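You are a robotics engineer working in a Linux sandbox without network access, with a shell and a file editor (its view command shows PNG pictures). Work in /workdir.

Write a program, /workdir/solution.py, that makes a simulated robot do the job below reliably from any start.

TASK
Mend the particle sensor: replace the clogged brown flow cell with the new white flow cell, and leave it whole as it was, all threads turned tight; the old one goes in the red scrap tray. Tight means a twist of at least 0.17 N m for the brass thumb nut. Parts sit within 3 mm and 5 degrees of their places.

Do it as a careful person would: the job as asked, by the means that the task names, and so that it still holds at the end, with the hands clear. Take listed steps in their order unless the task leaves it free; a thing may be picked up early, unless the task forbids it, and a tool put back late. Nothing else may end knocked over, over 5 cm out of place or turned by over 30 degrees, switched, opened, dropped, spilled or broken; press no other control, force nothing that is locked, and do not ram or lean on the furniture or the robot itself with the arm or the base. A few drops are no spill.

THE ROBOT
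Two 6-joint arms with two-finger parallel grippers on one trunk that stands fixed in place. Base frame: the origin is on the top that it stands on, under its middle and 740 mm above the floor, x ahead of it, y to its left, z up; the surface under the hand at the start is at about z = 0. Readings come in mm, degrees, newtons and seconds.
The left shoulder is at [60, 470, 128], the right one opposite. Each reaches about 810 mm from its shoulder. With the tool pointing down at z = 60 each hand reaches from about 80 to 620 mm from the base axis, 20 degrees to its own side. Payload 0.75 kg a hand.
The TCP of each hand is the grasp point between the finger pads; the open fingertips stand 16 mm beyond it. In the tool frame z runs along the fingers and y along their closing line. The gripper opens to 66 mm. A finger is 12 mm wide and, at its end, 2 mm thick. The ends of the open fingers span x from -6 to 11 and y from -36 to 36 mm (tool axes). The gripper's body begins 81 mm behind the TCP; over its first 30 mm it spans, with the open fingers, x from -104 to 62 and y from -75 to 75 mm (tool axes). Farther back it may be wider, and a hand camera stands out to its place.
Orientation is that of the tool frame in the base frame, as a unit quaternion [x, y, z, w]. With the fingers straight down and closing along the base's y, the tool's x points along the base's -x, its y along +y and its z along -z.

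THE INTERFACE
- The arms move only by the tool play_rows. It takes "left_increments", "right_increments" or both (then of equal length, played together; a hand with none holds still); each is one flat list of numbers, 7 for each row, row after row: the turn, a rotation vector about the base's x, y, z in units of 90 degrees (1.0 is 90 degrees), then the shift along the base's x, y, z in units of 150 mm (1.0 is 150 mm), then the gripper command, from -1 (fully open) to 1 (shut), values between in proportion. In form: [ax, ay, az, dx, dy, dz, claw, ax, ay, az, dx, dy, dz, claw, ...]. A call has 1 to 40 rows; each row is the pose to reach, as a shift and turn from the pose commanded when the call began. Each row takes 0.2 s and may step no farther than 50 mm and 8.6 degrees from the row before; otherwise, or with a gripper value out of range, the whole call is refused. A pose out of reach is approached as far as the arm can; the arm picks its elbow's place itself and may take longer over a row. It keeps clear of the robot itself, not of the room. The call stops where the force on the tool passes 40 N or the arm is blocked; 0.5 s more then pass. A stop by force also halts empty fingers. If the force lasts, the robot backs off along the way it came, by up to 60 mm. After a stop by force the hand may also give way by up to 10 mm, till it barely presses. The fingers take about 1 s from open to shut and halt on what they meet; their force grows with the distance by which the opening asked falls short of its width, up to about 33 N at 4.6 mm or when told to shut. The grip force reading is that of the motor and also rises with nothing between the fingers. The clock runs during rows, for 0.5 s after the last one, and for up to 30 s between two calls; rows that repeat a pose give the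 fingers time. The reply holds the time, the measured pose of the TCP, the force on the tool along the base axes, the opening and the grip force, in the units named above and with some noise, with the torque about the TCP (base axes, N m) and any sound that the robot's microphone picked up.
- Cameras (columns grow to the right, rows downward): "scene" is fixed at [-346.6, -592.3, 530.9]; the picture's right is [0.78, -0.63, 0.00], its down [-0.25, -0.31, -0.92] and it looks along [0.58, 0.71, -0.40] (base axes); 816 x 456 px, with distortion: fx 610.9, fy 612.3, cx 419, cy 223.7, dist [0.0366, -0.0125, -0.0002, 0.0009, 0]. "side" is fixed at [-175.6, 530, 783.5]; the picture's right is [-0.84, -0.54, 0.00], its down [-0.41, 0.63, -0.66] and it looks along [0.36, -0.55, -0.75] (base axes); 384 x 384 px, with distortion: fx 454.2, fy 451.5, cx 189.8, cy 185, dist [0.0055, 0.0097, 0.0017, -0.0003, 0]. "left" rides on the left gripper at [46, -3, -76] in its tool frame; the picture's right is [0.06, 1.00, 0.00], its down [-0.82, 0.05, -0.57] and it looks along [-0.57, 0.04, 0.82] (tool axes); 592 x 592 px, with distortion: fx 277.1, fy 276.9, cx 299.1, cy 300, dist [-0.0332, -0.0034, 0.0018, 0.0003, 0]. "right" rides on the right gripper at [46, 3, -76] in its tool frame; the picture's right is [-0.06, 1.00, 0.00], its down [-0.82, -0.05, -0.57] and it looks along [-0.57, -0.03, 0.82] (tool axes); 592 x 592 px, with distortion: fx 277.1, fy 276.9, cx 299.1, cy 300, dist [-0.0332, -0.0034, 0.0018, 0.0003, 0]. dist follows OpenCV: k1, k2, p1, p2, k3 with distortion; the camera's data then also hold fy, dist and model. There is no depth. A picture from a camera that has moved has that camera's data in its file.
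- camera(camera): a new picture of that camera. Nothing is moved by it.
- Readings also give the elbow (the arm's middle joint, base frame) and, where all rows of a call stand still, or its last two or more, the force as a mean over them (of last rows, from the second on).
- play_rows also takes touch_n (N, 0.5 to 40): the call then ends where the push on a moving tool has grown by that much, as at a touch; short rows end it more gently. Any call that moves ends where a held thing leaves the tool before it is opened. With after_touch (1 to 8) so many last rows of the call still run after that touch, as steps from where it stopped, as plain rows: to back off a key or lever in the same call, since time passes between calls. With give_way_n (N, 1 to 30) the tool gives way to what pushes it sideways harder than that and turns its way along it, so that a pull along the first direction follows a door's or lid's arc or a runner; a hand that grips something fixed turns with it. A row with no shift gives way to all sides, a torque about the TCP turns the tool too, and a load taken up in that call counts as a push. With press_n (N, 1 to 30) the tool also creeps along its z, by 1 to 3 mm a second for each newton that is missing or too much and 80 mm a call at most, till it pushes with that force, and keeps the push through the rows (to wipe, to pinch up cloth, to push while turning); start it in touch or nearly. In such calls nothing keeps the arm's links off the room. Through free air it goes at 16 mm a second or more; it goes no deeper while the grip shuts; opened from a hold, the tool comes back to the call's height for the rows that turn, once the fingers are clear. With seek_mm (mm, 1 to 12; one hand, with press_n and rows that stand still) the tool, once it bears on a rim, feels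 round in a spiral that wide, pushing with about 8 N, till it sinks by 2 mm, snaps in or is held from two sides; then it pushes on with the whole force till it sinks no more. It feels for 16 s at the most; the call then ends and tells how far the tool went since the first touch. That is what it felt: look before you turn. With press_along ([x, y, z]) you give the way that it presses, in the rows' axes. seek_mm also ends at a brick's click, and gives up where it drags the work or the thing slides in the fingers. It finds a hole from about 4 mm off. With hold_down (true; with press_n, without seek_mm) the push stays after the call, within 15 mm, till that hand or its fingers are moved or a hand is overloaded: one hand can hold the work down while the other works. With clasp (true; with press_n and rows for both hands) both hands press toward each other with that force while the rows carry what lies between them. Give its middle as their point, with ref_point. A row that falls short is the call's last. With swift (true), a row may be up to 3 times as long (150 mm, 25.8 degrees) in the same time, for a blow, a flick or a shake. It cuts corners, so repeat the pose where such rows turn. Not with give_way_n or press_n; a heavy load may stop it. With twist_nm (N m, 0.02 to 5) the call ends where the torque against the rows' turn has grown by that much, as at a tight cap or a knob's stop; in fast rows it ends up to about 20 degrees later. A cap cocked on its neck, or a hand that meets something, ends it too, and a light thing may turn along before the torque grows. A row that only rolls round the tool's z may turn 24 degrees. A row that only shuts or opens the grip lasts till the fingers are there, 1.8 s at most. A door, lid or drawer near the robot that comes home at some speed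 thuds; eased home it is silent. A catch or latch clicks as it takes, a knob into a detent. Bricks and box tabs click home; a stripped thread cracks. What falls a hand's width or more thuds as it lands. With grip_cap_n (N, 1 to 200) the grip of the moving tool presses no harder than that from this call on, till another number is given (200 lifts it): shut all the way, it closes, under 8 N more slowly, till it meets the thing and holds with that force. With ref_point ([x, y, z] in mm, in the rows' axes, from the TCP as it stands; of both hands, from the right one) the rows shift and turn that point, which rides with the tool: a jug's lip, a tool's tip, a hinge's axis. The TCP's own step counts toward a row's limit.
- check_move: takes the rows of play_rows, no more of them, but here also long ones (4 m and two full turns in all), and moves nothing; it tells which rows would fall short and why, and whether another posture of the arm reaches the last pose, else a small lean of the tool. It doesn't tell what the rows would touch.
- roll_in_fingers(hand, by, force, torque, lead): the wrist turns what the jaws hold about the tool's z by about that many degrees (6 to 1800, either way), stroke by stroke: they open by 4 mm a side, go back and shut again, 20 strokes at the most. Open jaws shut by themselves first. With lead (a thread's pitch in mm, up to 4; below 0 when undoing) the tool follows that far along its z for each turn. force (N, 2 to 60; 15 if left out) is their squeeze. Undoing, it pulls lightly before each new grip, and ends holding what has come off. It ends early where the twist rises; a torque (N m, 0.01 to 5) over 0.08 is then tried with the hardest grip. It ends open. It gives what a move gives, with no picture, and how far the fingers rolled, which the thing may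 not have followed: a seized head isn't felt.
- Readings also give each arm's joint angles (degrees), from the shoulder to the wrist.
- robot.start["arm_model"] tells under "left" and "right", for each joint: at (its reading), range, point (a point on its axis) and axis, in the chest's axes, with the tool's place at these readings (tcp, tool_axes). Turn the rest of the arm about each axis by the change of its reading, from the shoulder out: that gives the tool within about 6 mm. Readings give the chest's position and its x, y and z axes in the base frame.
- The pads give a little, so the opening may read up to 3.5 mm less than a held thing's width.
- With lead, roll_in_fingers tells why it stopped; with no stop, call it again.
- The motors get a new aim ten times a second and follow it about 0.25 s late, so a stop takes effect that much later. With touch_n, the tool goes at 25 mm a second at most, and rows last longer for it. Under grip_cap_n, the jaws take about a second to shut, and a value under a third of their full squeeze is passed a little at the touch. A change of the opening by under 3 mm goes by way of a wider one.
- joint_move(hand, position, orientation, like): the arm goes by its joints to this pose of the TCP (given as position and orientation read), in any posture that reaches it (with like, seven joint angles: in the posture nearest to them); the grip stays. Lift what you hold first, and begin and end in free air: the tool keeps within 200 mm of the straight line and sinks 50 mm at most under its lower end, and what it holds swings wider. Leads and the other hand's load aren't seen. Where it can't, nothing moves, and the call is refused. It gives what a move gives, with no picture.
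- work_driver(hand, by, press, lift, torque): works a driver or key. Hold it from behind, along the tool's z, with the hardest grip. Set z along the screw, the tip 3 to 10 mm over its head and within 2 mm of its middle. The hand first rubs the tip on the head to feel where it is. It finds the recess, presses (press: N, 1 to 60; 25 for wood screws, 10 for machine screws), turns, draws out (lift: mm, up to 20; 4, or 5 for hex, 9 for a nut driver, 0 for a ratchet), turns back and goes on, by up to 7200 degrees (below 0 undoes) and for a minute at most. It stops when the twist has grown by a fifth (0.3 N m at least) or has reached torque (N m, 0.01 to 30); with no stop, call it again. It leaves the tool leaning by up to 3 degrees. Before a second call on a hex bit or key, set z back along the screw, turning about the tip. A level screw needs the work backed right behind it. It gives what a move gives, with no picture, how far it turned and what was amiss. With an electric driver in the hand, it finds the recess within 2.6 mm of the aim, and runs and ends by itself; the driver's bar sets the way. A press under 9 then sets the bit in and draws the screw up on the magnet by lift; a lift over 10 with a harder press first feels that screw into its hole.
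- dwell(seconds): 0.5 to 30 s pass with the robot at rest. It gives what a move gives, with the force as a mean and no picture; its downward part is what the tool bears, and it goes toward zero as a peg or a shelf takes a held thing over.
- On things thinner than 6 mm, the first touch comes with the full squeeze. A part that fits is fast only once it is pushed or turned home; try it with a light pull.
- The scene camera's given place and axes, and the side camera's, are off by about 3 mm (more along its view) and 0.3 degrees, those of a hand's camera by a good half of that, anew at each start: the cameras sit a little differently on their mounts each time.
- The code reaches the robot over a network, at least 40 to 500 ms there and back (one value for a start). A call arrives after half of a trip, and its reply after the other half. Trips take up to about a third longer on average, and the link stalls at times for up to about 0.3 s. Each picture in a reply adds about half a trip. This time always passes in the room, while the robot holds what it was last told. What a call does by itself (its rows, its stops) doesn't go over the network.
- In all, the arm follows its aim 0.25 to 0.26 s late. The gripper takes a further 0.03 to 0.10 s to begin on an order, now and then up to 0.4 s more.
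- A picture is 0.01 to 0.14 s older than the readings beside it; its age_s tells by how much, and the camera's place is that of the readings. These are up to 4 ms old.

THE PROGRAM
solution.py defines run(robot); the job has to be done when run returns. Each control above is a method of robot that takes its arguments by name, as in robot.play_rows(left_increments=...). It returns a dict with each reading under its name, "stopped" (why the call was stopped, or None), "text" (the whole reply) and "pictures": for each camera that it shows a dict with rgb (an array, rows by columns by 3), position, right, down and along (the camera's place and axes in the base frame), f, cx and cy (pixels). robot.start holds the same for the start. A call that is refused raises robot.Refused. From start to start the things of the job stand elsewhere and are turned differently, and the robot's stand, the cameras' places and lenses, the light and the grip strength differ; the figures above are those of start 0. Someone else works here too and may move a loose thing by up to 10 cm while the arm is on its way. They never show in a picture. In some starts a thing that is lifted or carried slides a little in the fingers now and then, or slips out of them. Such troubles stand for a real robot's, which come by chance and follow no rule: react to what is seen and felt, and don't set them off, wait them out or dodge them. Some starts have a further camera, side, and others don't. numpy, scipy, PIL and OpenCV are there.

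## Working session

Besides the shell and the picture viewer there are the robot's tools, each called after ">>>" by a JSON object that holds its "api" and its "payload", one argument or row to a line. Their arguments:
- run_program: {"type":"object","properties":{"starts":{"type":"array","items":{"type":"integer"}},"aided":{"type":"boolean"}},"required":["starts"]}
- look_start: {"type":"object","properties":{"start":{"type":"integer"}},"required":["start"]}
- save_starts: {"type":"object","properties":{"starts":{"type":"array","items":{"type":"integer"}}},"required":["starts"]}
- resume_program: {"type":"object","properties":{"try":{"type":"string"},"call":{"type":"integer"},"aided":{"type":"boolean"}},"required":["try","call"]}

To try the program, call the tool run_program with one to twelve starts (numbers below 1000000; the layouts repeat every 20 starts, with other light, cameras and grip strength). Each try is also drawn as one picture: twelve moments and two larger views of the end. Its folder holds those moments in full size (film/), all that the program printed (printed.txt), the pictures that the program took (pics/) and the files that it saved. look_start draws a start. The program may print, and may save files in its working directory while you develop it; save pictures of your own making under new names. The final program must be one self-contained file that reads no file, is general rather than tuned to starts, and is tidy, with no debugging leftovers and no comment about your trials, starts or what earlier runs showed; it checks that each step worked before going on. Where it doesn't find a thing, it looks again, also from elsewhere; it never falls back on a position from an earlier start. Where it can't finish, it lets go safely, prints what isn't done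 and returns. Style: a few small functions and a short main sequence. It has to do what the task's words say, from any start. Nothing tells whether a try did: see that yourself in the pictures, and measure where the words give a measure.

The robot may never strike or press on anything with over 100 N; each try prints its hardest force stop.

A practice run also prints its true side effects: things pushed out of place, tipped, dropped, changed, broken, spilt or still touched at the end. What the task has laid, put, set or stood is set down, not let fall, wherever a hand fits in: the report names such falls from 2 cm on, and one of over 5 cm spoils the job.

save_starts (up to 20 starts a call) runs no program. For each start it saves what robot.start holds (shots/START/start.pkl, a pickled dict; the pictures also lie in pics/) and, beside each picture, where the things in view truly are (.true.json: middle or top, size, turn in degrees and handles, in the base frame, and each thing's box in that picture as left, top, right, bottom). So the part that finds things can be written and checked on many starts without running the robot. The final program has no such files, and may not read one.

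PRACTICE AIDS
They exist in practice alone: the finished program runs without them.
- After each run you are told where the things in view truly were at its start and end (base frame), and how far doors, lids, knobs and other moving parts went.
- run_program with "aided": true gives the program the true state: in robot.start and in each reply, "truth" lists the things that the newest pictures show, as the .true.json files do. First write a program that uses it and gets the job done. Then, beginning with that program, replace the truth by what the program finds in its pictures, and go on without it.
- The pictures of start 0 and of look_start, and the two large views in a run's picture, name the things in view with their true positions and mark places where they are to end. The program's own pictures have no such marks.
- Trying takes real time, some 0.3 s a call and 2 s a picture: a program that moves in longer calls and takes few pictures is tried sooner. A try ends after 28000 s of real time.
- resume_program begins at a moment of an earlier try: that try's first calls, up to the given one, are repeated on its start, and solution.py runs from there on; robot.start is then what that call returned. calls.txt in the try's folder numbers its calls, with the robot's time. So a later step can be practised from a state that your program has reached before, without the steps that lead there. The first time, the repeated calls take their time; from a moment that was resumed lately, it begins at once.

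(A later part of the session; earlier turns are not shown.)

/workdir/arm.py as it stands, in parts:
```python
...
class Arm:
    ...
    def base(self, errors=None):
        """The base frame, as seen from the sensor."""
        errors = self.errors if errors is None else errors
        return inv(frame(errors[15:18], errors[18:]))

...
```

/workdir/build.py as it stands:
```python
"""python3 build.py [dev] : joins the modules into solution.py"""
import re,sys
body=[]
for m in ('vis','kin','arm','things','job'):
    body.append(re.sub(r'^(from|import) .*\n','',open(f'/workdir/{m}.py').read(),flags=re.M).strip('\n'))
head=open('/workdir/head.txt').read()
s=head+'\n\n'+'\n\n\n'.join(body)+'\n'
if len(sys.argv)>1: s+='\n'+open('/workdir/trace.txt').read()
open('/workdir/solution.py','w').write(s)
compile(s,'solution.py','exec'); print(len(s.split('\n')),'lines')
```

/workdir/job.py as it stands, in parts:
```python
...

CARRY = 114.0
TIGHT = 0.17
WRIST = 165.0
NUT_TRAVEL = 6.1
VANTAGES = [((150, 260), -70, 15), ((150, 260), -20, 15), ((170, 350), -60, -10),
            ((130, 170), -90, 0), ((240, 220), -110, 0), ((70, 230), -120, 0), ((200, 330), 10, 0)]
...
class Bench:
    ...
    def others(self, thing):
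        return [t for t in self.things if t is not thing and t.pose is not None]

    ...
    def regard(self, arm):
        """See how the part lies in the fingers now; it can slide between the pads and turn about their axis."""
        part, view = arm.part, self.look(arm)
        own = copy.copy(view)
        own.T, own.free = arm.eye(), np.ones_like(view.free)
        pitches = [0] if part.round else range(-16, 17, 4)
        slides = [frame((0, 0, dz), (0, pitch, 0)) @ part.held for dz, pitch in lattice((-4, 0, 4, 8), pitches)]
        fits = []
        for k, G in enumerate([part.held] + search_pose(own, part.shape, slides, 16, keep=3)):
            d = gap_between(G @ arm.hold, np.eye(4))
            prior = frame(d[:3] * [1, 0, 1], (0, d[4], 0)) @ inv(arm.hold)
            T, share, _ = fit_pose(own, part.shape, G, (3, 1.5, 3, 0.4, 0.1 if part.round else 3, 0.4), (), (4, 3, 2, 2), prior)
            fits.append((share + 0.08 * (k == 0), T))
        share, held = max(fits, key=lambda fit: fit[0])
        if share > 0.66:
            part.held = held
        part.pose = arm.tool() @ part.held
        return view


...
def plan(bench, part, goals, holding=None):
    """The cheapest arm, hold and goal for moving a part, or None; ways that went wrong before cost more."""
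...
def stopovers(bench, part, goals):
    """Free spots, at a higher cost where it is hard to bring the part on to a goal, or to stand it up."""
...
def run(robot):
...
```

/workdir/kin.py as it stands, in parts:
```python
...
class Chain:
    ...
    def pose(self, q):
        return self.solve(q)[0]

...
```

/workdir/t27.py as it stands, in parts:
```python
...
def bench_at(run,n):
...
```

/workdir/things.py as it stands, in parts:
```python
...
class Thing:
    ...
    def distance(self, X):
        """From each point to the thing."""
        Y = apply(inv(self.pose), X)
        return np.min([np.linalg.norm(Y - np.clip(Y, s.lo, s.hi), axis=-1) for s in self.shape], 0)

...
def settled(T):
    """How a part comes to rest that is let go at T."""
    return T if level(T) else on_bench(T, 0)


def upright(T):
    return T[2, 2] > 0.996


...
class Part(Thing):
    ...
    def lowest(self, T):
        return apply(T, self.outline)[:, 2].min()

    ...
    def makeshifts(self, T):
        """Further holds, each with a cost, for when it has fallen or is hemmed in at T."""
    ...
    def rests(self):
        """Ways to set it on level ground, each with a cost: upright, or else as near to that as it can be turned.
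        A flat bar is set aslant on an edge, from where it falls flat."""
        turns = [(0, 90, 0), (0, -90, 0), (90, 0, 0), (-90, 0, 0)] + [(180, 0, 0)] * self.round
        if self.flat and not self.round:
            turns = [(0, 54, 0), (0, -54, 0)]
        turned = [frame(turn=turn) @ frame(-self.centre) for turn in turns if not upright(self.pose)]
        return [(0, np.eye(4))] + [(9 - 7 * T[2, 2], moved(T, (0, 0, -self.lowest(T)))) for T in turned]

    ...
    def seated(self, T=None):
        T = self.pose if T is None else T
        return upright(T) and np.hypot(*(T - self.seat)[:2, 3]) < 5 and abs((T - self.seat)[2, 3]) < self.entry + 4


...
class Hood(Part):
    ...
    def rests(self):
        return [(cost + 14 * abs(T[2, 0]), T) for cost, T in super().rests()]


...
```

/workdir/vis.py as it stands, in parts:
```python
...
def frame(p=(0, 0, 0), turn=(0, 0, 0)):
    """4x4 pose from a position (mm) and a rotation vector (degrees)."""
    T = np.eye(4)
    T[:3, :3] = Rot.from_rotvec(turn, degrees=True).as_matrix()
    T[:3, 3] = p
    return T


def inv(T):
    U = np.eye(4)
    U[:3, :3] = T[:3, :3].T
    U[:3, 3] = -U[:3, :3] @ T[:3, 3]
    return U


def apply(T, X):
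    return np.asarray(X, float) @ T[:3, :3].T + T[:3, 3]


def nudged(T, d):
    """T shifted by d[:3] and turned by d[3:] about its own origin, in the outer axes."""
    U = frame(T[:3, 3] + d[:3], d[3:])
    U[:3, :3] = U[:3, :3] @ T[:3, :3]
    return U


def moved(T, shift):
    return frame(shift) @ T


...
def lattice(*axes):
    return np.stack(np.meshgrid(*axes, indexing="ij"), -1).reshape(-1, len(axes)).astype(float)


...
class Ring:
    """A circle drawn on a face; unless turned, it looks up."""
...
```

View /workdir/v/m.png

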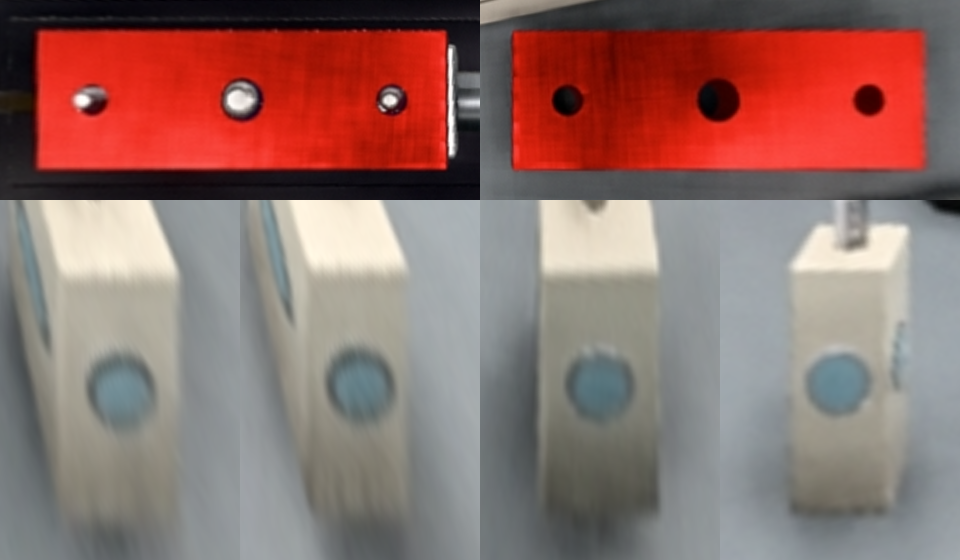

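```bash
cd /workdir && python3 - <<'EOF'
s=open('build.py').read()
s=s.replace("for m in ('vis','kin','arm','things','job'):\n    body.append(","TITLES=dict(vis='Poses, shapes, and fitting them to pictures',kin='Kinematics',arm='Steering an arm',things='The things, and finding them by colour',job='The job')\nfor m in TITLES:\n    body.append(f'# ---- {TITLES[m]} ----\\n\\n'+")
s=s.replace("s=head+'\\n\\n'","s=head+'\\n\\n'")
open('build.py','w').write(s)
EOF
python3 build.py; awk 'length>120{print FILENAME": "FNR": "$0}' vis.py kin.py arm.py things.py job.py; sed -n 1,30p solution.py; python3 -m pyflakes solution.py 2>&1 | head
```

```text
1668 lines
things.py: 85:         scores.append(hits[:, :n].sum(1) / (votes[:, :n].sum(1) + n / 4) - hits[:, n:].sum(1) / (votes[:, n:].sum(1) + 1))
things.py: 273:     Ring((0, y, z), r, (flip, 0, 0)) for z, flip in ((10.3, 0), (0, 180)) for y, r in ((-30, 3.07), (0, 4.3), (30, 3.07))]
job.py: 151:             guesses = [nudged(T, np.r_[0, 0, dz, 0, 0, turn]) for dz, turn in lattice(range(-30, 31, 15), range(-12, 13, 4))]
job.py: 331:             T, share, _ = fit_pose(own, part.shape, G, (3, 1.5, 3, 0.4, 0.1 if part.round else 3, 0.4), (), (4, 3, 2, 2), prior)
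job.py: 353:     holds = part.holds * bool(upright(part.pose)) + ([] if goals is at_seat or part.seated() else part.makeshifts(part.pose))
job.py: 378:     cost = np.hypot(*(poses - part.seat)[:, :2, 3].T) / 100 + np.abs(spots[:, 2]) / 150 + np.maximum(0, reach - 480) / 40
job.py: 392:     return [(cost + more, T @ frame(turn=(0, 0, yaw)) @ rest) for cost, T in goals for yaw in yaws for more, rest in rests]
"""Mend the particle sensor: open it, scrap the brown flow cell, put in the white one, and close it again.

Both hand cameras look for the things by their colours and measure them by fitting their edges. Each arm learns
its own errors from pictures of the sensor, so all poses are 4x4 matrices in the sensor's frame (mm, degrees).
Every part is moved by the same routine: plan an arm and a hold, look, grip, carry, put, and look again.
A step that goes wrong raises Trouble; the part is then sought afresh and the step is tried once more.
"""
import copy
import functools
import itertools

import cv2
import numpy as np
from scipy import ndimage
from scipy.optimize import least_squares
from scipy.spatial.transform import Rotation as Rot


# ---- Poses, shapes, and fitting them to pictures ----

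def frame(p=(0, 0, 0), turn=(0, 0, 0)):
    """4x4 pose from a position (mm) and a rotation vector (degrees)."""
    T = np.eye(4)
    T[:3, :3] = Rot.from_rotvec(turn, degrees=True).as_matrix()
    T[:3, 3] = p
    return T


def inv(T):
    U = np.eye(4)
python3.13: No module named pyflakes
```

```bash
cd /workdir && python3 - <<'EOF'
s=open('things.py').read()
s=s.replace('''        scores.append(hits[:, :n].sum(1) / (votes[:, :n].sum(1) + n / 4) - hits[:, n:].sum(1) / (votes[:, n:].sum(1) + 1))
''','''        covered = hits[:, :n].sum(1) / (votes[:, :n].sum(1) + n / 4)
        scores.append(covered - hits[:, n:].sum(1) / (votes[:, n:].sum(1) + 1))
''')
s=s.replace('''    Ring((0, y, z), r, (flip, 0, 0)) for z, flip in ((10.3, 0), (0, 180)) for y, r in ((-30, 3.07), (0, 4.3), (30, 3.07))]
''','''    Ring((0, y, z), r, (flip, 0, 0))
    for z, flip in ((10.3, 0), (0, 180)) for y, r in ((-30, 3.07), (0, 4.3), (30, 3.07))]
''')
open('things.py','w').write(s)
s=open('job.py').read()
s=s.replace('''            guesses = [nudged(T, np.r_[0, 0, dz, 0, 0, turn]) for dz, turn in lattice(range(-30, 31, 15), range(-12, 13, 4))]
''','''            guesses = [nudged(T, d) for d in lattice([0], [0], range(-30, 31, 15), [0], [0], range(-12, 13, 4))]
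''')
s=s.replace('''        fits = []
        for k, G in enumerate([part.held]''','''        fits, spread = [], (3, 1.5, 3, 0.4, 0.1 if part.round else 3, 0.4)
        for k, G in enumerate([part.held]''')
s=s.replace("G, (3, 1.5, 3, 0.4, 0.1 if part.round else 3, 0.4), (), (4, 3, 2, 2), prior)","G, spread, (), (4, 3, 2, 2), prior)")
s=s.replace('''    holds = part.holds * bool(upright(part.pose)) + ([] if goals is at_seat or part.seated() else part.makeshifts(part.pose))
''','''    holds = part.holds if upright(part.pose) else []
    if goals is not at_seat and not part.seated():
        holds = holds + part.makeshifts(part.pose)
''')
s=s.replace('''    cost = np.hypot(*(poses - part.seat)[:, :2, 3].T) / 100 + np.abs(spots[:, 2]) / 150 + np.maximum(0, reach - 480) / 40
''','''    far = np.hypot(*(poses - part.seat)[:, :2, 3].T)
    cost = far / 100 + np.abs(spots[:, 2]) / 150 + np.maximum(0, reach - 480) / 40
''')
s=s.replace('''    return [(cost + more, T @ frame(turn=(0, 0, yaw)) @ rest) for cost, T in goals for yaw in yaws for more, rest in rests]
''','''    return [(cost + more, T @ frame(turn=(0, 0, yaw)) @ rest)
            for cost, T in goals for yaw in yaws for more, rest in rests]
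''')
s=s.replace("CARRY = 114.0\nTIGHT = 0.17\nWRIST = 165.0\nNUT_TRAVEL = 6.1\n","CARRY = 114.0  # things are carried with their foot this high\nTIGHT = 0.17  # N m\nWRIST = 165.0  # the wrist is wound this far either way\nNUT_TRAVEL = 6.1  # a nut's turns, and its way in mm, from the top of its stud to tight\n")
open('job.py','w').write(s)
s=open('head.txt').read()
s=s.replace("the step is tried once more.","the step is tried again.")
open('head.txt','w').write(s)
EOF
python3 build.py; awk 'length>120' solution.py | wc -l; grep -n -i -E "truth|start [0-9]|debug|trial|pickle|open\(" solution.py; mkdir -p old/b032 && cp vis.py kin.py arm.py things.py job.py head.txt solution.py old/b032/
```

```text
1674 lines
0
```

>>> {"api": "run_program", "payload": {
  "starts": [64,65,66,67,68,69,70,71,72,73,74,75],
  "aided": false
}}

```text
start 64: the program ran to its end; ended at 1022 s after 539 calls; force stops 0; side effects: none; picture: runs/032_start64/film.png
truly, at the start (base frame, mm): white flow cell middle [38.0, -251.0, 31.0], turned 166.0 degrees; blue sensor hood middle [145.0, -50.0, 59.0], turned -90.0 degrees; brass thumb nut middle [145.0, 24.0, 95.0], turned -90.0 degrees; brass thumb nut middle [145.0, -124.0, 95.0], turned -90.0 degrees; scrap top [112.0, 286.0, 4.0], turned -70.0 degrees; sensor leaflet middle [394.0, -177.0, 133.0], turned -80.0 degrees; red scrap tray middle [112.0, 286.0, 14.0], turned -70.0 degrees; sealed swab carton middle [505.0, 400.0, 28.0], turned -85.0 degrees
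truly, at the end (base frame, mm): white flow cell middle [145.0, -50.0, 49.0], turned 90.0 degrees; blue sensor hood middle [145.0, -50.0, 59.0], turned -90.0 degrees; brass thumb nut middle [145.0, 24.0, 95.0], turned 12.0 degrees; brass thumb nut middle [145.0, -124.0, 95.0], turned 11.0 degrees; clogged brown flow cell middle [114.0, 289.0, 35.0], turned -65.0 degrees; scrap top [113.0, 286.0, 4.0], turned -70.0 degrees; red scrap tray middle [113.0, 286.0, 14.0], turned -70.0 degrees; sensor leaflet middle [394.0, -177.0, 133.0], turned -80.0 degrees; sealed swab carton middle [505.0, 400.0, 28.0], turned -85.0 degrees
The sensor is mended.

start 65: the program ran to its end; ended at 1139 s after 369 calls; force stops 0; side effects: none; picture: runs/032_start65/film.png
truly, at the start (base frame, mm): white flow cell middle [224.0, -309.0, 31.0], turned 141.0 degrees; blue sensor hood middle [245.0, -100.0, 59.0], turned -90.0 degrees; brass thumb nut middle [245.0, -26.0, 95.0], turned -90.0 degrees; brass thumb nut middle [245.0, -174.0, 95.0], turned -90.0 degrees; scrap top [131.0, 192.0, 4.0], turned -52.0 degrees; sensor leaflet middle [558.0, -178.0, 133.0], turned -87.0 degrees; sealed swab carton middle [605.0, 350.0, 28.0], turned -85.0 degrees
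truly, at the end (base frame, mm): white flow cell middle [224.0, -309.0, 31.0], turned 141.0 degrees; red keeper bar middle [245.0, -100.0, 73.0], turned -90.0 degrees; blue sensor hood middle [88.0, -175.0, 29.0], turned -86.0 degrees; brass thumb nut middle [361.0, -78.0, 8.0], turned -171.0 degrees; brass thumb nut middle [363.0, -168.0, 8.0], turned -164.0 degrees; clogged brown flow cell middle [245.0, -100.0, 49.0], turned -90.0 degrees; scrap top [131.0, 192.0, 4.0], turned -52.0 degrees; red scrap tray middle [131.0, 192.0, 14.0], turned -52.0 degrees; sensor leaflet middle [558.0, -178.0, 133.0], turned -87.0 degrees
the hood slipped from the fingers; trying again
no hand gets at the hood; trying again
no hand gets at the hood; trying again
no hand gets at the hood; trying again
no hand gets at the hood; trying again
no hand gets at the hood; trying again
no hand gets at the hood; trying again
no hand gets at the hood; trying again
no hand gets at the hood; trying again
no hand gets at the hood; trying again
Stopped: the hood couldn't be moved. Not done: take off the hood, take off the keeper bar, scrap the brown flow cell, put in the white flow cell, put in the keeper bar, put in the hood, tighten the thumb nut, tighten the thumb nut

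start 66: the program ran to its end; ended at 983 s after 530 calls; force stops 0; side effects: none; picture: runs/032_start66/film.png
truly, at the start (base frame, mm): white flow cell middle [82.0, -194.0, 31.0], turned -38.0 degrees; blue sensor hood middle [145.0, 0.0, 59.0], turned -90.0 degrees; brass thumb nut middle [145.0, 74.0, 95.0], turned -90.0 degrees; brass thumb nut middle [145.0, -74.0, 95.0], turned -90.0 degrees; scrap top [46.0, 259.0, 4.0], turned -116.0 degrees; sensor leaflet middle [354.0, -87.0, 133.0], turned -97.0 degrees; red scrap tray middle [46.0, 259.0, 14.0], turned -116.0 degrees; sealed swab carton middle [505.0, 450.0, 28.0], turned -85.0 degrees
truly, at the end (base frame, mm): white flow cell middle [145.0, 0.0, 49.0], turned -90.0 degrees; blue sensor hood middle [145.0, 1.0, 59.0], turned -90.0 degrees; brass thumb nut middle [145.0, 74.0, 95.0], turned 11.0 degrees; brass thumb nut middle [145.0, -74.0, 95.0], turned 19.0 degrees; clogged brown flow cell middle [46.0, 264.0, 35.0], turned -85.0 degrees; scrap top [46.0, 258.0, 4.0], turned -116.0 degrees; red scrap tray middle [46.0, 258.0, 14.0], turned -116.0 degrees; sensor leaflet middle [354.0, -87.0, 133.0], turned -97.0 degrees; sealed swab carton middle [505.0, 450.0, 28.0], turned -85.0 degrees
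The sensor is mended.

start 67: the program ran to its end; ended at 938 s after 515 calls; force stops 0; side effects: none; picture: runs/032_start67/film.png
truly, at the start (base frame, mm): white flow cell middle [174.0, -282.0, 31.0], turned 31.0 degrees; blue sensor hood middle [245.0, 50.0, 59.0], turned -90.0 degrees; brass thumb nut middle [245.0, 124.0, 95.0], turned -90.0 degrees; brass thumb nut middle [245.0, -24.0, 95.0], turned -90.0 degrees; scrap top [253.0, 314.0, 4.0], turned -113.0 degrees; sensor leaflet middle [507.0, 63.0, 133.0], turned -80.0 degrees; red scrap tray middle [253.0, 314.0, 14.0], turned -113.0 degrees; sealed swab carton middle [605.0, 500.0, 28.0], turned -85.0 degrees
truly, at the end (base frame, mm): white flow cell middle [245.0, 50.0, 49.0], turned 90.0 degrees; blue sensor hood middle [244.0, 50.0, 59.0], turned -90.0 degrees; brass thumb nut middle [245.0, 124.0, 95.0], turned -28.0 degrees; brass thumb nut middle [245.0, -24.0, 95.0], turned 33.0 degrees; clogged brown flow cell middle [250.0, 316.0, 35.0], turned -25.0 degrees; scrap top [253.0, 314.0, 4.0], turned -114.0 degrees; red scrap tray middle [253.0, 314.0, 14.0], turned -114.0 degrees
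The sensor is mended.

start 68: the program ran to its end; ended at 988 s after 529 calls; force stops 0; side effects: none; picture: runs/032_start68/film.png
truly, at the start (base frame, mm): white flow cell middle [323.0, -52.0, 31.0], turned -30.0 degrees; blue sensor hood middle [195.0, 0.0, 59.0], turned -90.0 degrees; brass thumb nut middle [195.0, 74.0, 95.0], turned -90.0 degrees; brass thumb nut middle [195.0, -74.0, 95.0], turned -90.0 degrees; scrap top [106.0, 201.0, 4.0], turned -70.0 degrees; sensor leaflet middle [479.0, 61.0, 133.0], turned -92.0 degrees; red scrap tray middle [106.0, 201.0, 14.0], turned -70.0 degrees; sealed swab carton middle [555.0, 450.0, 28.0], turned -85.0 degrees
truly, at the end (base frame, mm): white flow cell middle [195.0, 0.0, 49.0], turned -90.0 degrees; blue sensor hood middle [195.0, 1.0, 59.0], turned -90.0 degrees; brass thumb nut middle [195.0, 74.0, 95.0], turned 18.0 degrees; brass thumb nut middle [195.0, -74.0, 95.0], turned 29.0 degrees; clogged brown flow cell middle [100.0, 202.0, 35.0], turned -65.0 degrees; scrap top [106.0, 201.0, 4.0], turned -70.0 degrees; red scrap tray middle [106.0, 201.0, 14.0], turned -70.0 degrees; sensor leaflet middle [479.0, 61.0, 133.0], turned -92.0 degrees; sealed swab carton middle [555.0, 450.0, 28.0], turned -85.0 degrees
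The sensor is mended.

start 69: the program ran to its end; ended at 934 s after 506 calls; force stops 0; side effects: none; picture: runs/032_start69/film.png
truly, at the start (base frame, mm): white flow cell middle [160.0, -88.0, 31.0], turned 14.0 degrees; blue sensor hood middle [145.0, 50.0, 59.0], turned -90.0 degrees; brass thumb nut middle [145.0, 124.0, 95.0], turned -90.0 degrees; brass thumb nut middle [145.0, -24.0, 95.0], turned -90.0 degrees; scrap top [283.0, 350.0, 4.0], turned -128.0 degrees; red scrap tray middle [283.0, 350.0, 14.0], turned -128.0 degrees; sealed swab carton middle [505.0, 500.0, 28.0], turned -85.0 degrees
truly, at the end (base frame, mm): white flow cell middle [145.0, 50.0, 49.0], turned 90.0 degrees; blue sensor hood middle [145.0, 51.0, 59.0], turned -90.0 degrees; brass thumb nut middle [145.0, 124.0, 95.0], turned 11.0 degrees; brass thumb nut middle [145.0, -24.0, 95.0], turned 20.0 degrees; clogged brown flow cell middle [281.0, 358.0, 35.0], turned -35.0 degrees; scrap top [283.0, 350.0, 4.0], turned -128.0 degrees; red scrap tray middle [283.0, 350.0, 14.0], turned -128.0 degrees; sensor leaflet middle [337.0, -59.0, 133.0], turned -91.0 degrees; sealed swab carton middle [505.0, 500.0, 28.0], turned -85.0 degrees
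The sensor is mended.

start 70: the program ran to its end; ended at 1318 s after 599 calls; force stops 0; side effects: none; picture: runs/032_start70/film.png
truly, at the start (base frame, mm): white flow cell middle [158.0, 48.0, 31.0], turned -179.0 degrees; blue sensor hood middle [145.0, -100.0, 59.0], turned -90.0 degrees; brass thumb nut middle [145.0, -26.0, 95.0], turned -90.0 degrees; brass thumb nut middle [145.0, -174.0, 95.0], turned -90.0 degrees; scrap top [163.0, 195.0, 4.0], turned -74.0 degrees; sensor leaflet middle [436.0, -33.0, 133.0], turned -92.0 degrees; red scrap tray middle [163.0, 195.0, 14.0], turned -74.0 degrees
truly, at the end (base frame, mm): white flow cell middle [145.0, -100.0, 49.0], turned -90.0 degrees; red keeper bar middle [145.0, -100.0, 73.0], turned -90.0 degrees; blue sensor hood middle [145.0, -99.0, 59.0], turned -90.0 degrees; brass thumb nut middle [145.0, -26.0, 95.0], turned 18.0 degrees; brass thumb nut middle [145.0, -174.0, 95.0], turned 13.0 degrees; clogged brown flow cell middle [163.0, 179.0, 35.0], turned -75.0 degrees; scrap top [163.0, 195.0, 4.0], turned -74.0 degrees; red scrap tray middle [163.0, 195.0, 14.0], turned -74.0 degrees; sealed swab carton middle [505.0, 350.0, 28.0], turned -85.0 degrees; sensor leaflet middle [436.0, -33.0, 133.0], turned -92.0 degrees
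the thumb nut slipped from the fingers; trying again
The sensor is mended.

start 71: the program ran to its end; ended at 1004 s after 532 calls; force stops 0; side effects: none; picture: runs/032_start71/film.png
truly, at the start (base frame, mm): white flow cell middle [150.0, -211.0, 31.0], turned -123.0 degrees; blue sensor hood middle [145.0, -50.0, 59.0], turned -90.0 degrees; brass thumb nut middle [145.0, 24.0, 95.0], turned -90.0 degrees; brass thumb nut middle [145.0, -124.0, 95.0], turned -90.0 degrees; scrap top [139.0, 170.0, 4.0], turned -98.0 degrees; sealed swab carton middle [505.0, 400.0, 28.0], turned -85.0 degrees; sensor leaflet middle [389.0, -147.0, 133.0], turned -98.0 degrees
truly, at the end (base frame, mm): white flow cell middle [145.0, -50.0, 49.0], turned -90.0 degrees; blue sensor hood middle [145.0, -51.0, 59.0], turned -90.0 degrees; brass thumb nut middle [145.0, 24.0, 95.0], turned -74.0 degrees; brass thumb nut middle [145.0, -124.0, 95.0], turned 28.0 degrees; clogged brown flow cell middle [134.0, 174.0, 35.0], turned -95.0 degrees; scrap top [139.0, 170.0, 4.0], turned -98.0 degrees; red scrap tray middle [139.0, 170.0, 14.0], turned -98.0 degrees; sensor leaflet middle [389.0, -147.0, 133.0], turned -98.0 degrees; sealed swab carton middle [505.0, 400.0, 28.0], turned -85.0 degrees
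The sensor is mended.

start 72: the program ran to its end; ended at 1017 s after 522 calls; force stops 0; side effects: none; picture: runs/032_start72/film.png
truly, at the start (base frame, mm): white flow cell middle [114.0, -281.0, 31.0], turned -123.0 degrees; blue sensor hood middle [245.0, -50.0, 59.0], turned -90.0 degrees; brass thumb nut middle [245.0, 24.0, 95.0], turned -90.0 degrees; brass thumb nut middle [245.0, -124.0, 95.0], turned -90.0 degrees; scrap top [258.0, 274.0, 4.0], turned -78.0 degrees; sensor leaflet middle [470.0, 14.0, 133.0], turned -94.0 degrees; red scrap tray middle [258.0, 274.0, 14.0], turned -78.0 degrees
truly, at the end (base frame, mm): white flow cell middle [245.0, -50.0, 49.0], turned -90.0 degrees; blue sensor hood middle [246.0, -49.0, 59.0], turned -90.0 degrees; brass thumb nut middle [245.0, 24.0, 95.0], turned -124.0 degrees; brass thumb nut middle [245.0, -124.0, 95.0], turned 31.0 degrees; clogged brown flow cell middle [263.0, 273.0, 35.0], turned -50.0 degrees; scrap top [258.0, 274.0, 4.0], turned -78.0 degrees; red scrap tray middle [258.0, 274.0, 14.0], turned -78.0 degrees
The sensor is mended.

start 73: the program ran to its end; ended at 1183 s after 579 calls; force stops 0; side effects: none; picture: runs/032_start73/film.png
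truly, at the start (base frame, mm): white flow cell middle [101.0, -162.0, 31.0], turned 120.0 degrees; blue sensor hood middle [145.0, 50.0, 59.0], turned -90.0 degrees; brass thumb nut middle [145.0, 124.0, 95.0], turned -90.0 degrees; brass thumb nut middle [145.0, -24.0, 95.0], turned -90.0 degrees; scrap top [281.0, 371.0, 4.0], turned -115.0 degrees; sensor leaflet middle [429.0, 35.0, 133.0], turned -87.0 degrees; red scrap tray middle [281.0, 371.0, 14.0], turned -115.0 degrees; sealed swab carton middle [505.0, 500.0, 28.0], turned -85.0 degrees
truly, at the end (base frame, mm): white flow cell middle [145.0, 50.0, 49.0], turned 90.0 degrees; blue sensor hood middle [145.0, 49.0, 59.0], turned -90.0 degrees; brass thumb nut middle [145.0, 124.0, 95.0], turned 21.0 degrees; brass thumb nut middle [145.0, -24.0, 95.0], turned -37.0 degrees; clogged brown flow cell middle [275.0, 370.0, 35.0], turned -20.0 degrees; scrap top [281.0, 371.0, 4.0], turned -115.0 degrees; red scrap tray middle [281.0, 371.0, 14.0], turned -115.0 degrees; sealed swab carton middle [505.0, 500.0, 28.0], turned -85.0 degrees; sensor leaflet middle [429.0, 35.0, 133.0], turned -87.0 degrees
the thumb nut slipped from the fingers; trying again
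The sensor is mended.

start 74: the program ran to its end; ended at 1047 s after 504 calls; force stops 0; side effects: none; picture: runs/032_start74/film.png
truly, at the start (base frame, mm): white flow cell middle [222.0, -277.0, 31.0], turned -114.0 degrees; blue sensor hood middle [295.0, 0.0, 59.0], turned -90.0 degrees; brass thumb nut middle [295.0, 74.0, 95.0], turned -90.0 degrees; brass thumb nut middle [295.0, -74.0, 95.0], turned -90.0 degrees; scrap top [210.0, 293.0, 4.0], turned -71.0 degrees; red scrap tray middle [210.0, 293.0, 14.0], turned -71.0 degrees; sensor leaflet middle [501.0, 10.0, 133.0], turned -88.0 degrees
truly, at the end (base frame, mm): white flow cell middle [295.0, 0.0, 49.0], turned -90.0 degrees; blue sensor hood middle [295.0, 0.0, 59.0], turned -90.0 degrees; brass thumb nut middle [295.0, 74.0, 95.0], turned 30.0 degrees; brass thumb nut middle [295.0, -74.0, 95.0], turned 39.0 degrees; clogged brown flow cell middle [203.0, 296.0, 35.0], turned -40.0 degrees; scrap top [211.0, 293.0, 4.0], turned -71.0 degrees; red scrap tray middle [211.0, 293.0, 14.0], turned -71.0 degrees
The sensor is mended.

start 75: the program ran to its end; ended at 932 s after 512 calls; force stops 0; side effects: none; picture: runs/032_start75/film.png
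truly, at the start (base frame, mm): white flow cell middle [99.0, -113.0, 31.0], turned -23.0 degrees; blue sensor hood middle [195.0, 50.0, 59.0], turned -90.0 degrees; brass thumb nut middle [195.0, 124.0, 95.0], turned -90.0 degrees; brass thumb nut middle [195.0, -24.0, 95.0], turned -90.0 degrees; scrap top [182.0, 279.0, 4.0], turned -56.0 degrees; red scrap tray middle [182.0, 279.0, 14.0], turned -56.0 degrees; sensor leaflet middle [466.0, 49.0, 133.0], turned -90.0 degrees; sealed swab carton middle [555.0, 500.0, 28.0], turned -85.0 degrees
truly, at the end (base frame, mm): white flow cell middle [195.0, 50.0, 49.0], turned -90.0 degrees; blue sensor hood middle [196.0, 50.0, 59.0], turned -90.0 degrees; brass thumb nut middle [195.0, 124.0, 95.0], turned 59.0 degrees; brass thumb nut middle [195.0, -24.0, 95.0], turned 30.0 degrees; clogged brown flow cell middle [175.0, 284.0, 35.0], turned -55.0 degrees; scrap top [183.0, 279.0, 4.0], turned -56.0 degrees; red scrap tray middle [183.0, 279.0, 14.0], turned -56.0 degrees; sensor leaflet middle [466.0, 49.0, 133.0], turned -90.0 degrees
The sensor is mended.
```

```bash
cd /workdir; ls runs/032_start65 runs/032_start65/film | tr '\n' ' '; ls runs/032_start65/pics/*.png | tail -5; tail -3 runs/032_start65/calls.txt | cut -c1-200; python3 - <<'EOF'
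import cv2,glob,numpy as np
fs=sorted(glob.glob('runs/032_start65/pics/*.png'))[-3:]
cv2.imwrite('v/m.png',np.hstack([cv2.resize(cv2.imread(f),(500,500)) for f in fs]))
EOF
```

```text
runs/032_start65: calls.txt film film.png pics printed.txt solution.py  runs/032_start65/film: 00_0s.png 01_42s.png 02_84s.png 03_137s.png 04_197s.png 05_277s.png 06_344s.png 07_478s.png 08_688s.png 09_861s.png 10_1017s.png 11_1139s.png runs/032_start65/pics/411_right.png
runs/032_start65/pics/413_right.png
runs/032_start65/pics/417_right.png
runs/032_start65/pics/419_right.png
runs/032_start65/pics/422_right.png
367 1129.2 s camera
368 1132.9 s play_rows
369 1138.6 s play_rows
```

View /workdir/v/m.png

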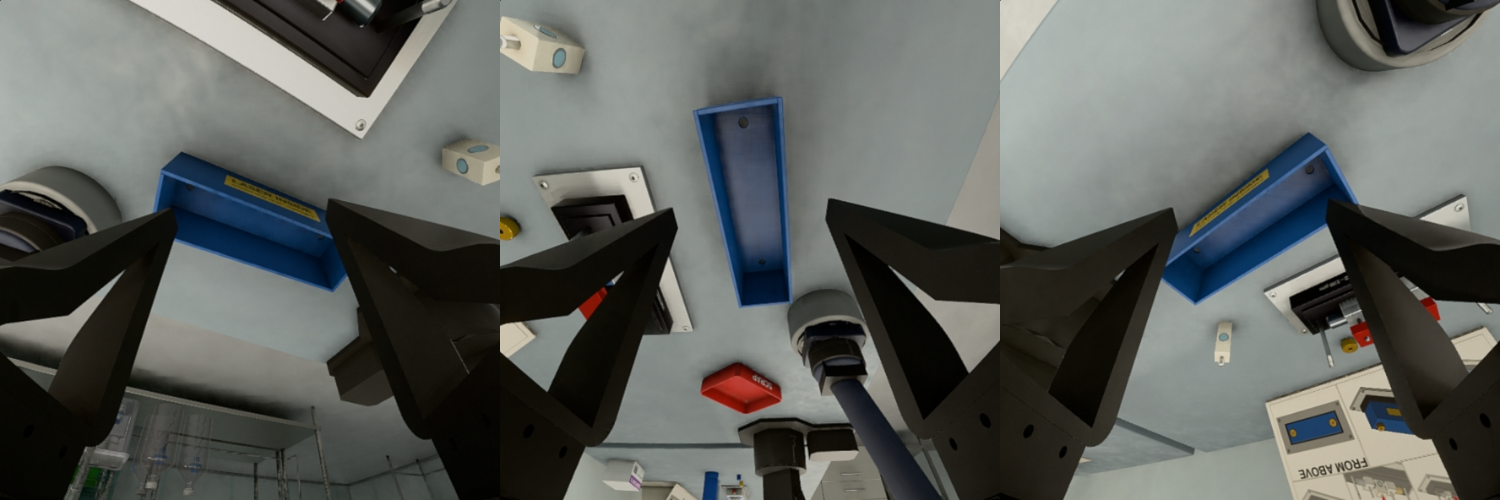

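View /workdir/runs/032_start70/film.png

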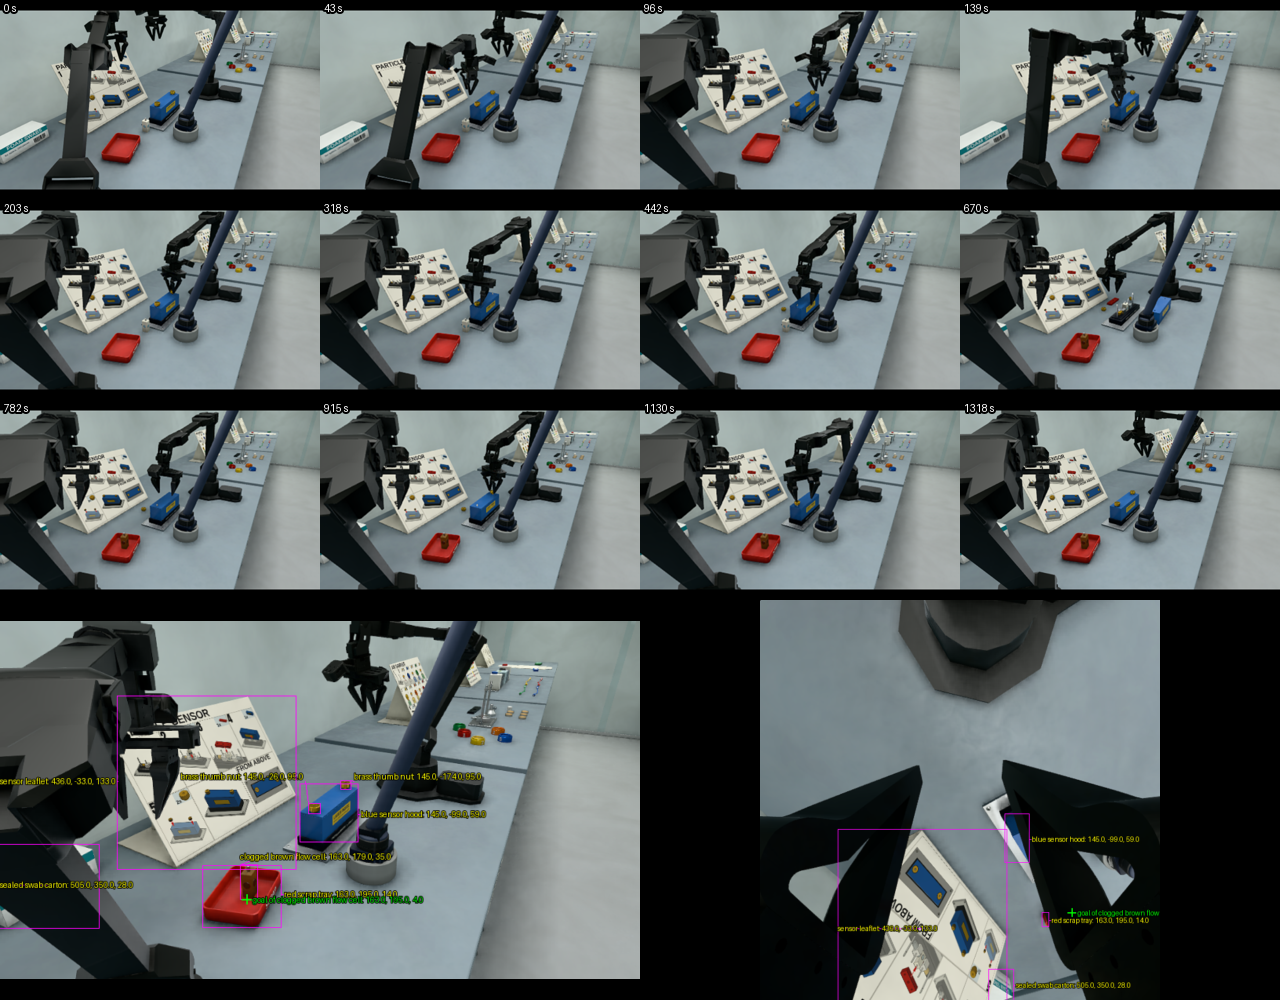

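```bash
cd /workdir && python3 - <<'EOF'
s=open('things.py').read()
s=s.replace("+ [(180, 0, 0)] * self.round\n","+ [(180, 0, 0)] * bool(self.twins)\n")
s=s.replace("return [(cost + 14 * abs(T[2, 0]), T) for cost, T in super().rests()]","return [(23 if cost and abs(T[2, 1]) < 0.5 else cost, T) for cost, T in super().rests()]")
open('things.py','w').write(s)
EOF
cat > mc.py <<'EOF'
"""python3 mc.py PART lo hi : planning chains for random fallen poses, on saved bench states"""
from t27 import *
np.set_printoptions(precision=0)
RUNS=sorted(d[5:] for d in glob.glob('runs/03[01]_start*'))
MOVES={'nut':(0,1,8,9),'hood':(2,7),'bar':(3,6),'cell':(4,5)}
TURNS={'nut':[(0,0,0),(90,0,0),(180,0,0)],'hood':[(0,90,0),(0,-90,0),(0,180,0),(0,180,0),(0,0,0)],'bar':[(0,0,0),(0,90,0)],'cell':[(90,0,0),(0,90,0)]}
def case(name,seed):
    g=np.random.default_rng(seed); run=RUNS[g.integers(len(RUNS))]; mv=g.choice(MOVES[name])
    S=sorted(int(re.findall(r'\d+',f)[-1]) for f in glob.glob(f'runs/{run}/state*.pkl'))
    b=bench_at(run,S[mv]); pick_=lambda b:[*b.nuts,b.hood,b.bar,b.old,b.new,b.bar,b.hood,*b.nuts][mv]; part=pick_(b)
    for a in b.arms: a.part=None
    far=pick_(bench_at(run,S[mv+1])).pose[:2,3] if mv<5 else part.pose[:2,3]
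    G=standing_spots if mv<4 else in_tray if mv==4 else at_seat
    turn=TURNS[name][g.integers(len(TURNS[name]))]
    while True:
        xy=far*g.random()+g.normal(0,70,2); yaw=g.normal(0,30) if name=='hood' else g.uniform(0,360)
        T=frame((*xy,0),(0,0,yaw))@frame(turn=turn)@frame(-part.centre); T=moved(T,(0,0,-part.lowest(T)))
        X=apply(T,lattice(*np.linspace(part.shape[0].lo,part.shape[0].hi,7).T))
        if min(t.distance(X).min() for t in b.others(part))>2 and apply(inv(b.leaflet.pose),X)[:,0].max()<0 and apply(inv(b.arms[0].base()),X)[:,0].min()>-70: break
    part.pose=T
    return b,part,G,f"{seed} {run[4:]} m{mv} {turn} at{apply(inv(b.arms[0].base()),apply(T,part.centre))[:2]} y{yaw:.0f}"
def chain(name,seed):
    b,part,G,tag=case(name,seed); O=[]; t0=time.time()
    for k in range(6):
        w=plan(b,part,G); done=w is not None
        if not w: w=plan(b,part,lambda *_:stopovers(b,part,G(b,part)))
        if not w: O.append('none'); break
        a,h,g=w; O.append(f"{a.hand[0].upper()}{apply(inv(a.base()),apply(g,part.centre))[:2]}{'xyz'[np.abs(g[2,:3]).argmax()]}{'-'*int(g[2,2]<-.9)}")
        if done: break
        part.pose=settled(g)
    print('OK  ' if done else 'FAIL',len(O),tag,' '.join(O),f'{time.time()-t0:.0f}s',flush=True)
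if __name__=='__main__':
    for seed in range(int(sys.argv[2]),int(sys.argv[3])): chain(sys.argv[1],seed)
EOF
(python3 mc.py hood 0 30 > v/h0.txt & python3 mc.py hood 30 60 > v/h1.txt; wait) 2>&1 | tail -5; cat v/h0.txt v/h1.txt | cut -c1-6 | sort | uniq -c; grep -h FAIL v/h0.txt v/h1.txt | cut -c6-150
```

```text
      2 FAIL 6
     13 OK   1
     14 OK   2
     22 OK   3
      9 OK   4
6 24 start49 m2 (0, 180, 0) at[ 28. 217.] y20 L[ -0. 195.]z- L[ -0. 195.]z- L[ -0. 195.]z- L[ -0. 195.]z- L[ -0. 195.]z- L[ -0. 195.]z- 17s
6 36 start49 m2 (0, 180, 0) at[ -2. 258.] y4 L[ -0. 195.]z- L[ -0. 195.]z- L[ -0. 195.]z- L[ -0. 195.]z- L[ -0. 195.]z- L[ -0. 195.]z- 17s
```

```bash
cd /workdir && ls && diff solution.py old/b032/solution.py && echo same && diff things.py old/b032/things.py; wc -l solution.py
```

```text
__pycache__
arm.py
build.py
dev.py
e1.py
e2.py
exp0.py
head.txt
job.py
kin.py
lk.py
mc.py
mont.py
old
pics
resume.json
runs
shots
solution.py
start0
summ.py
sv.py
sv2.py
t1.py
t10.py
t11.py
t12.py
t13.py
t14.py
t15.py
t16.py
t17.py
t18.py
t19.py
t2.py
t20.py
t21.py
t22.py
t23.py
t24.py
t25.py
t26.py
t27.py
t28.py
t29.py
t3.py
t30.py
t31.py
t32.py
t33.py
t34.py
t35.py
t36.py
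t37.py
t38.py
t39.py
t4.py
t40.py
t41.py
t42.py
t43.py
t44.py
t5.py
t6.py
t7.py
t8.py
t9.py
things.py
trace.txt
v
vis.py
xp.py
same
226c226
<         turns = [(0, 90, 0), (0, -90, 0), (90, 0, 0), (-90, 0, 0)] + [(180, 0, 0)] * bool(self.twins)
---
>         turns = [(0, 90, 0), (0, -90, 0), (90, 0, 0), (-90, 0, 0)] + [(180, 0, 0)] * self.round
298c298
<         return [(23 if cost and abs(T[2, 1]) < 0.5 else cost, T) for cost, T in super().rests()]
---
>         return [(cost + 14 * abs(T[2, 0]), T) for cost, T in super().rests()]
1673 solution.py
```

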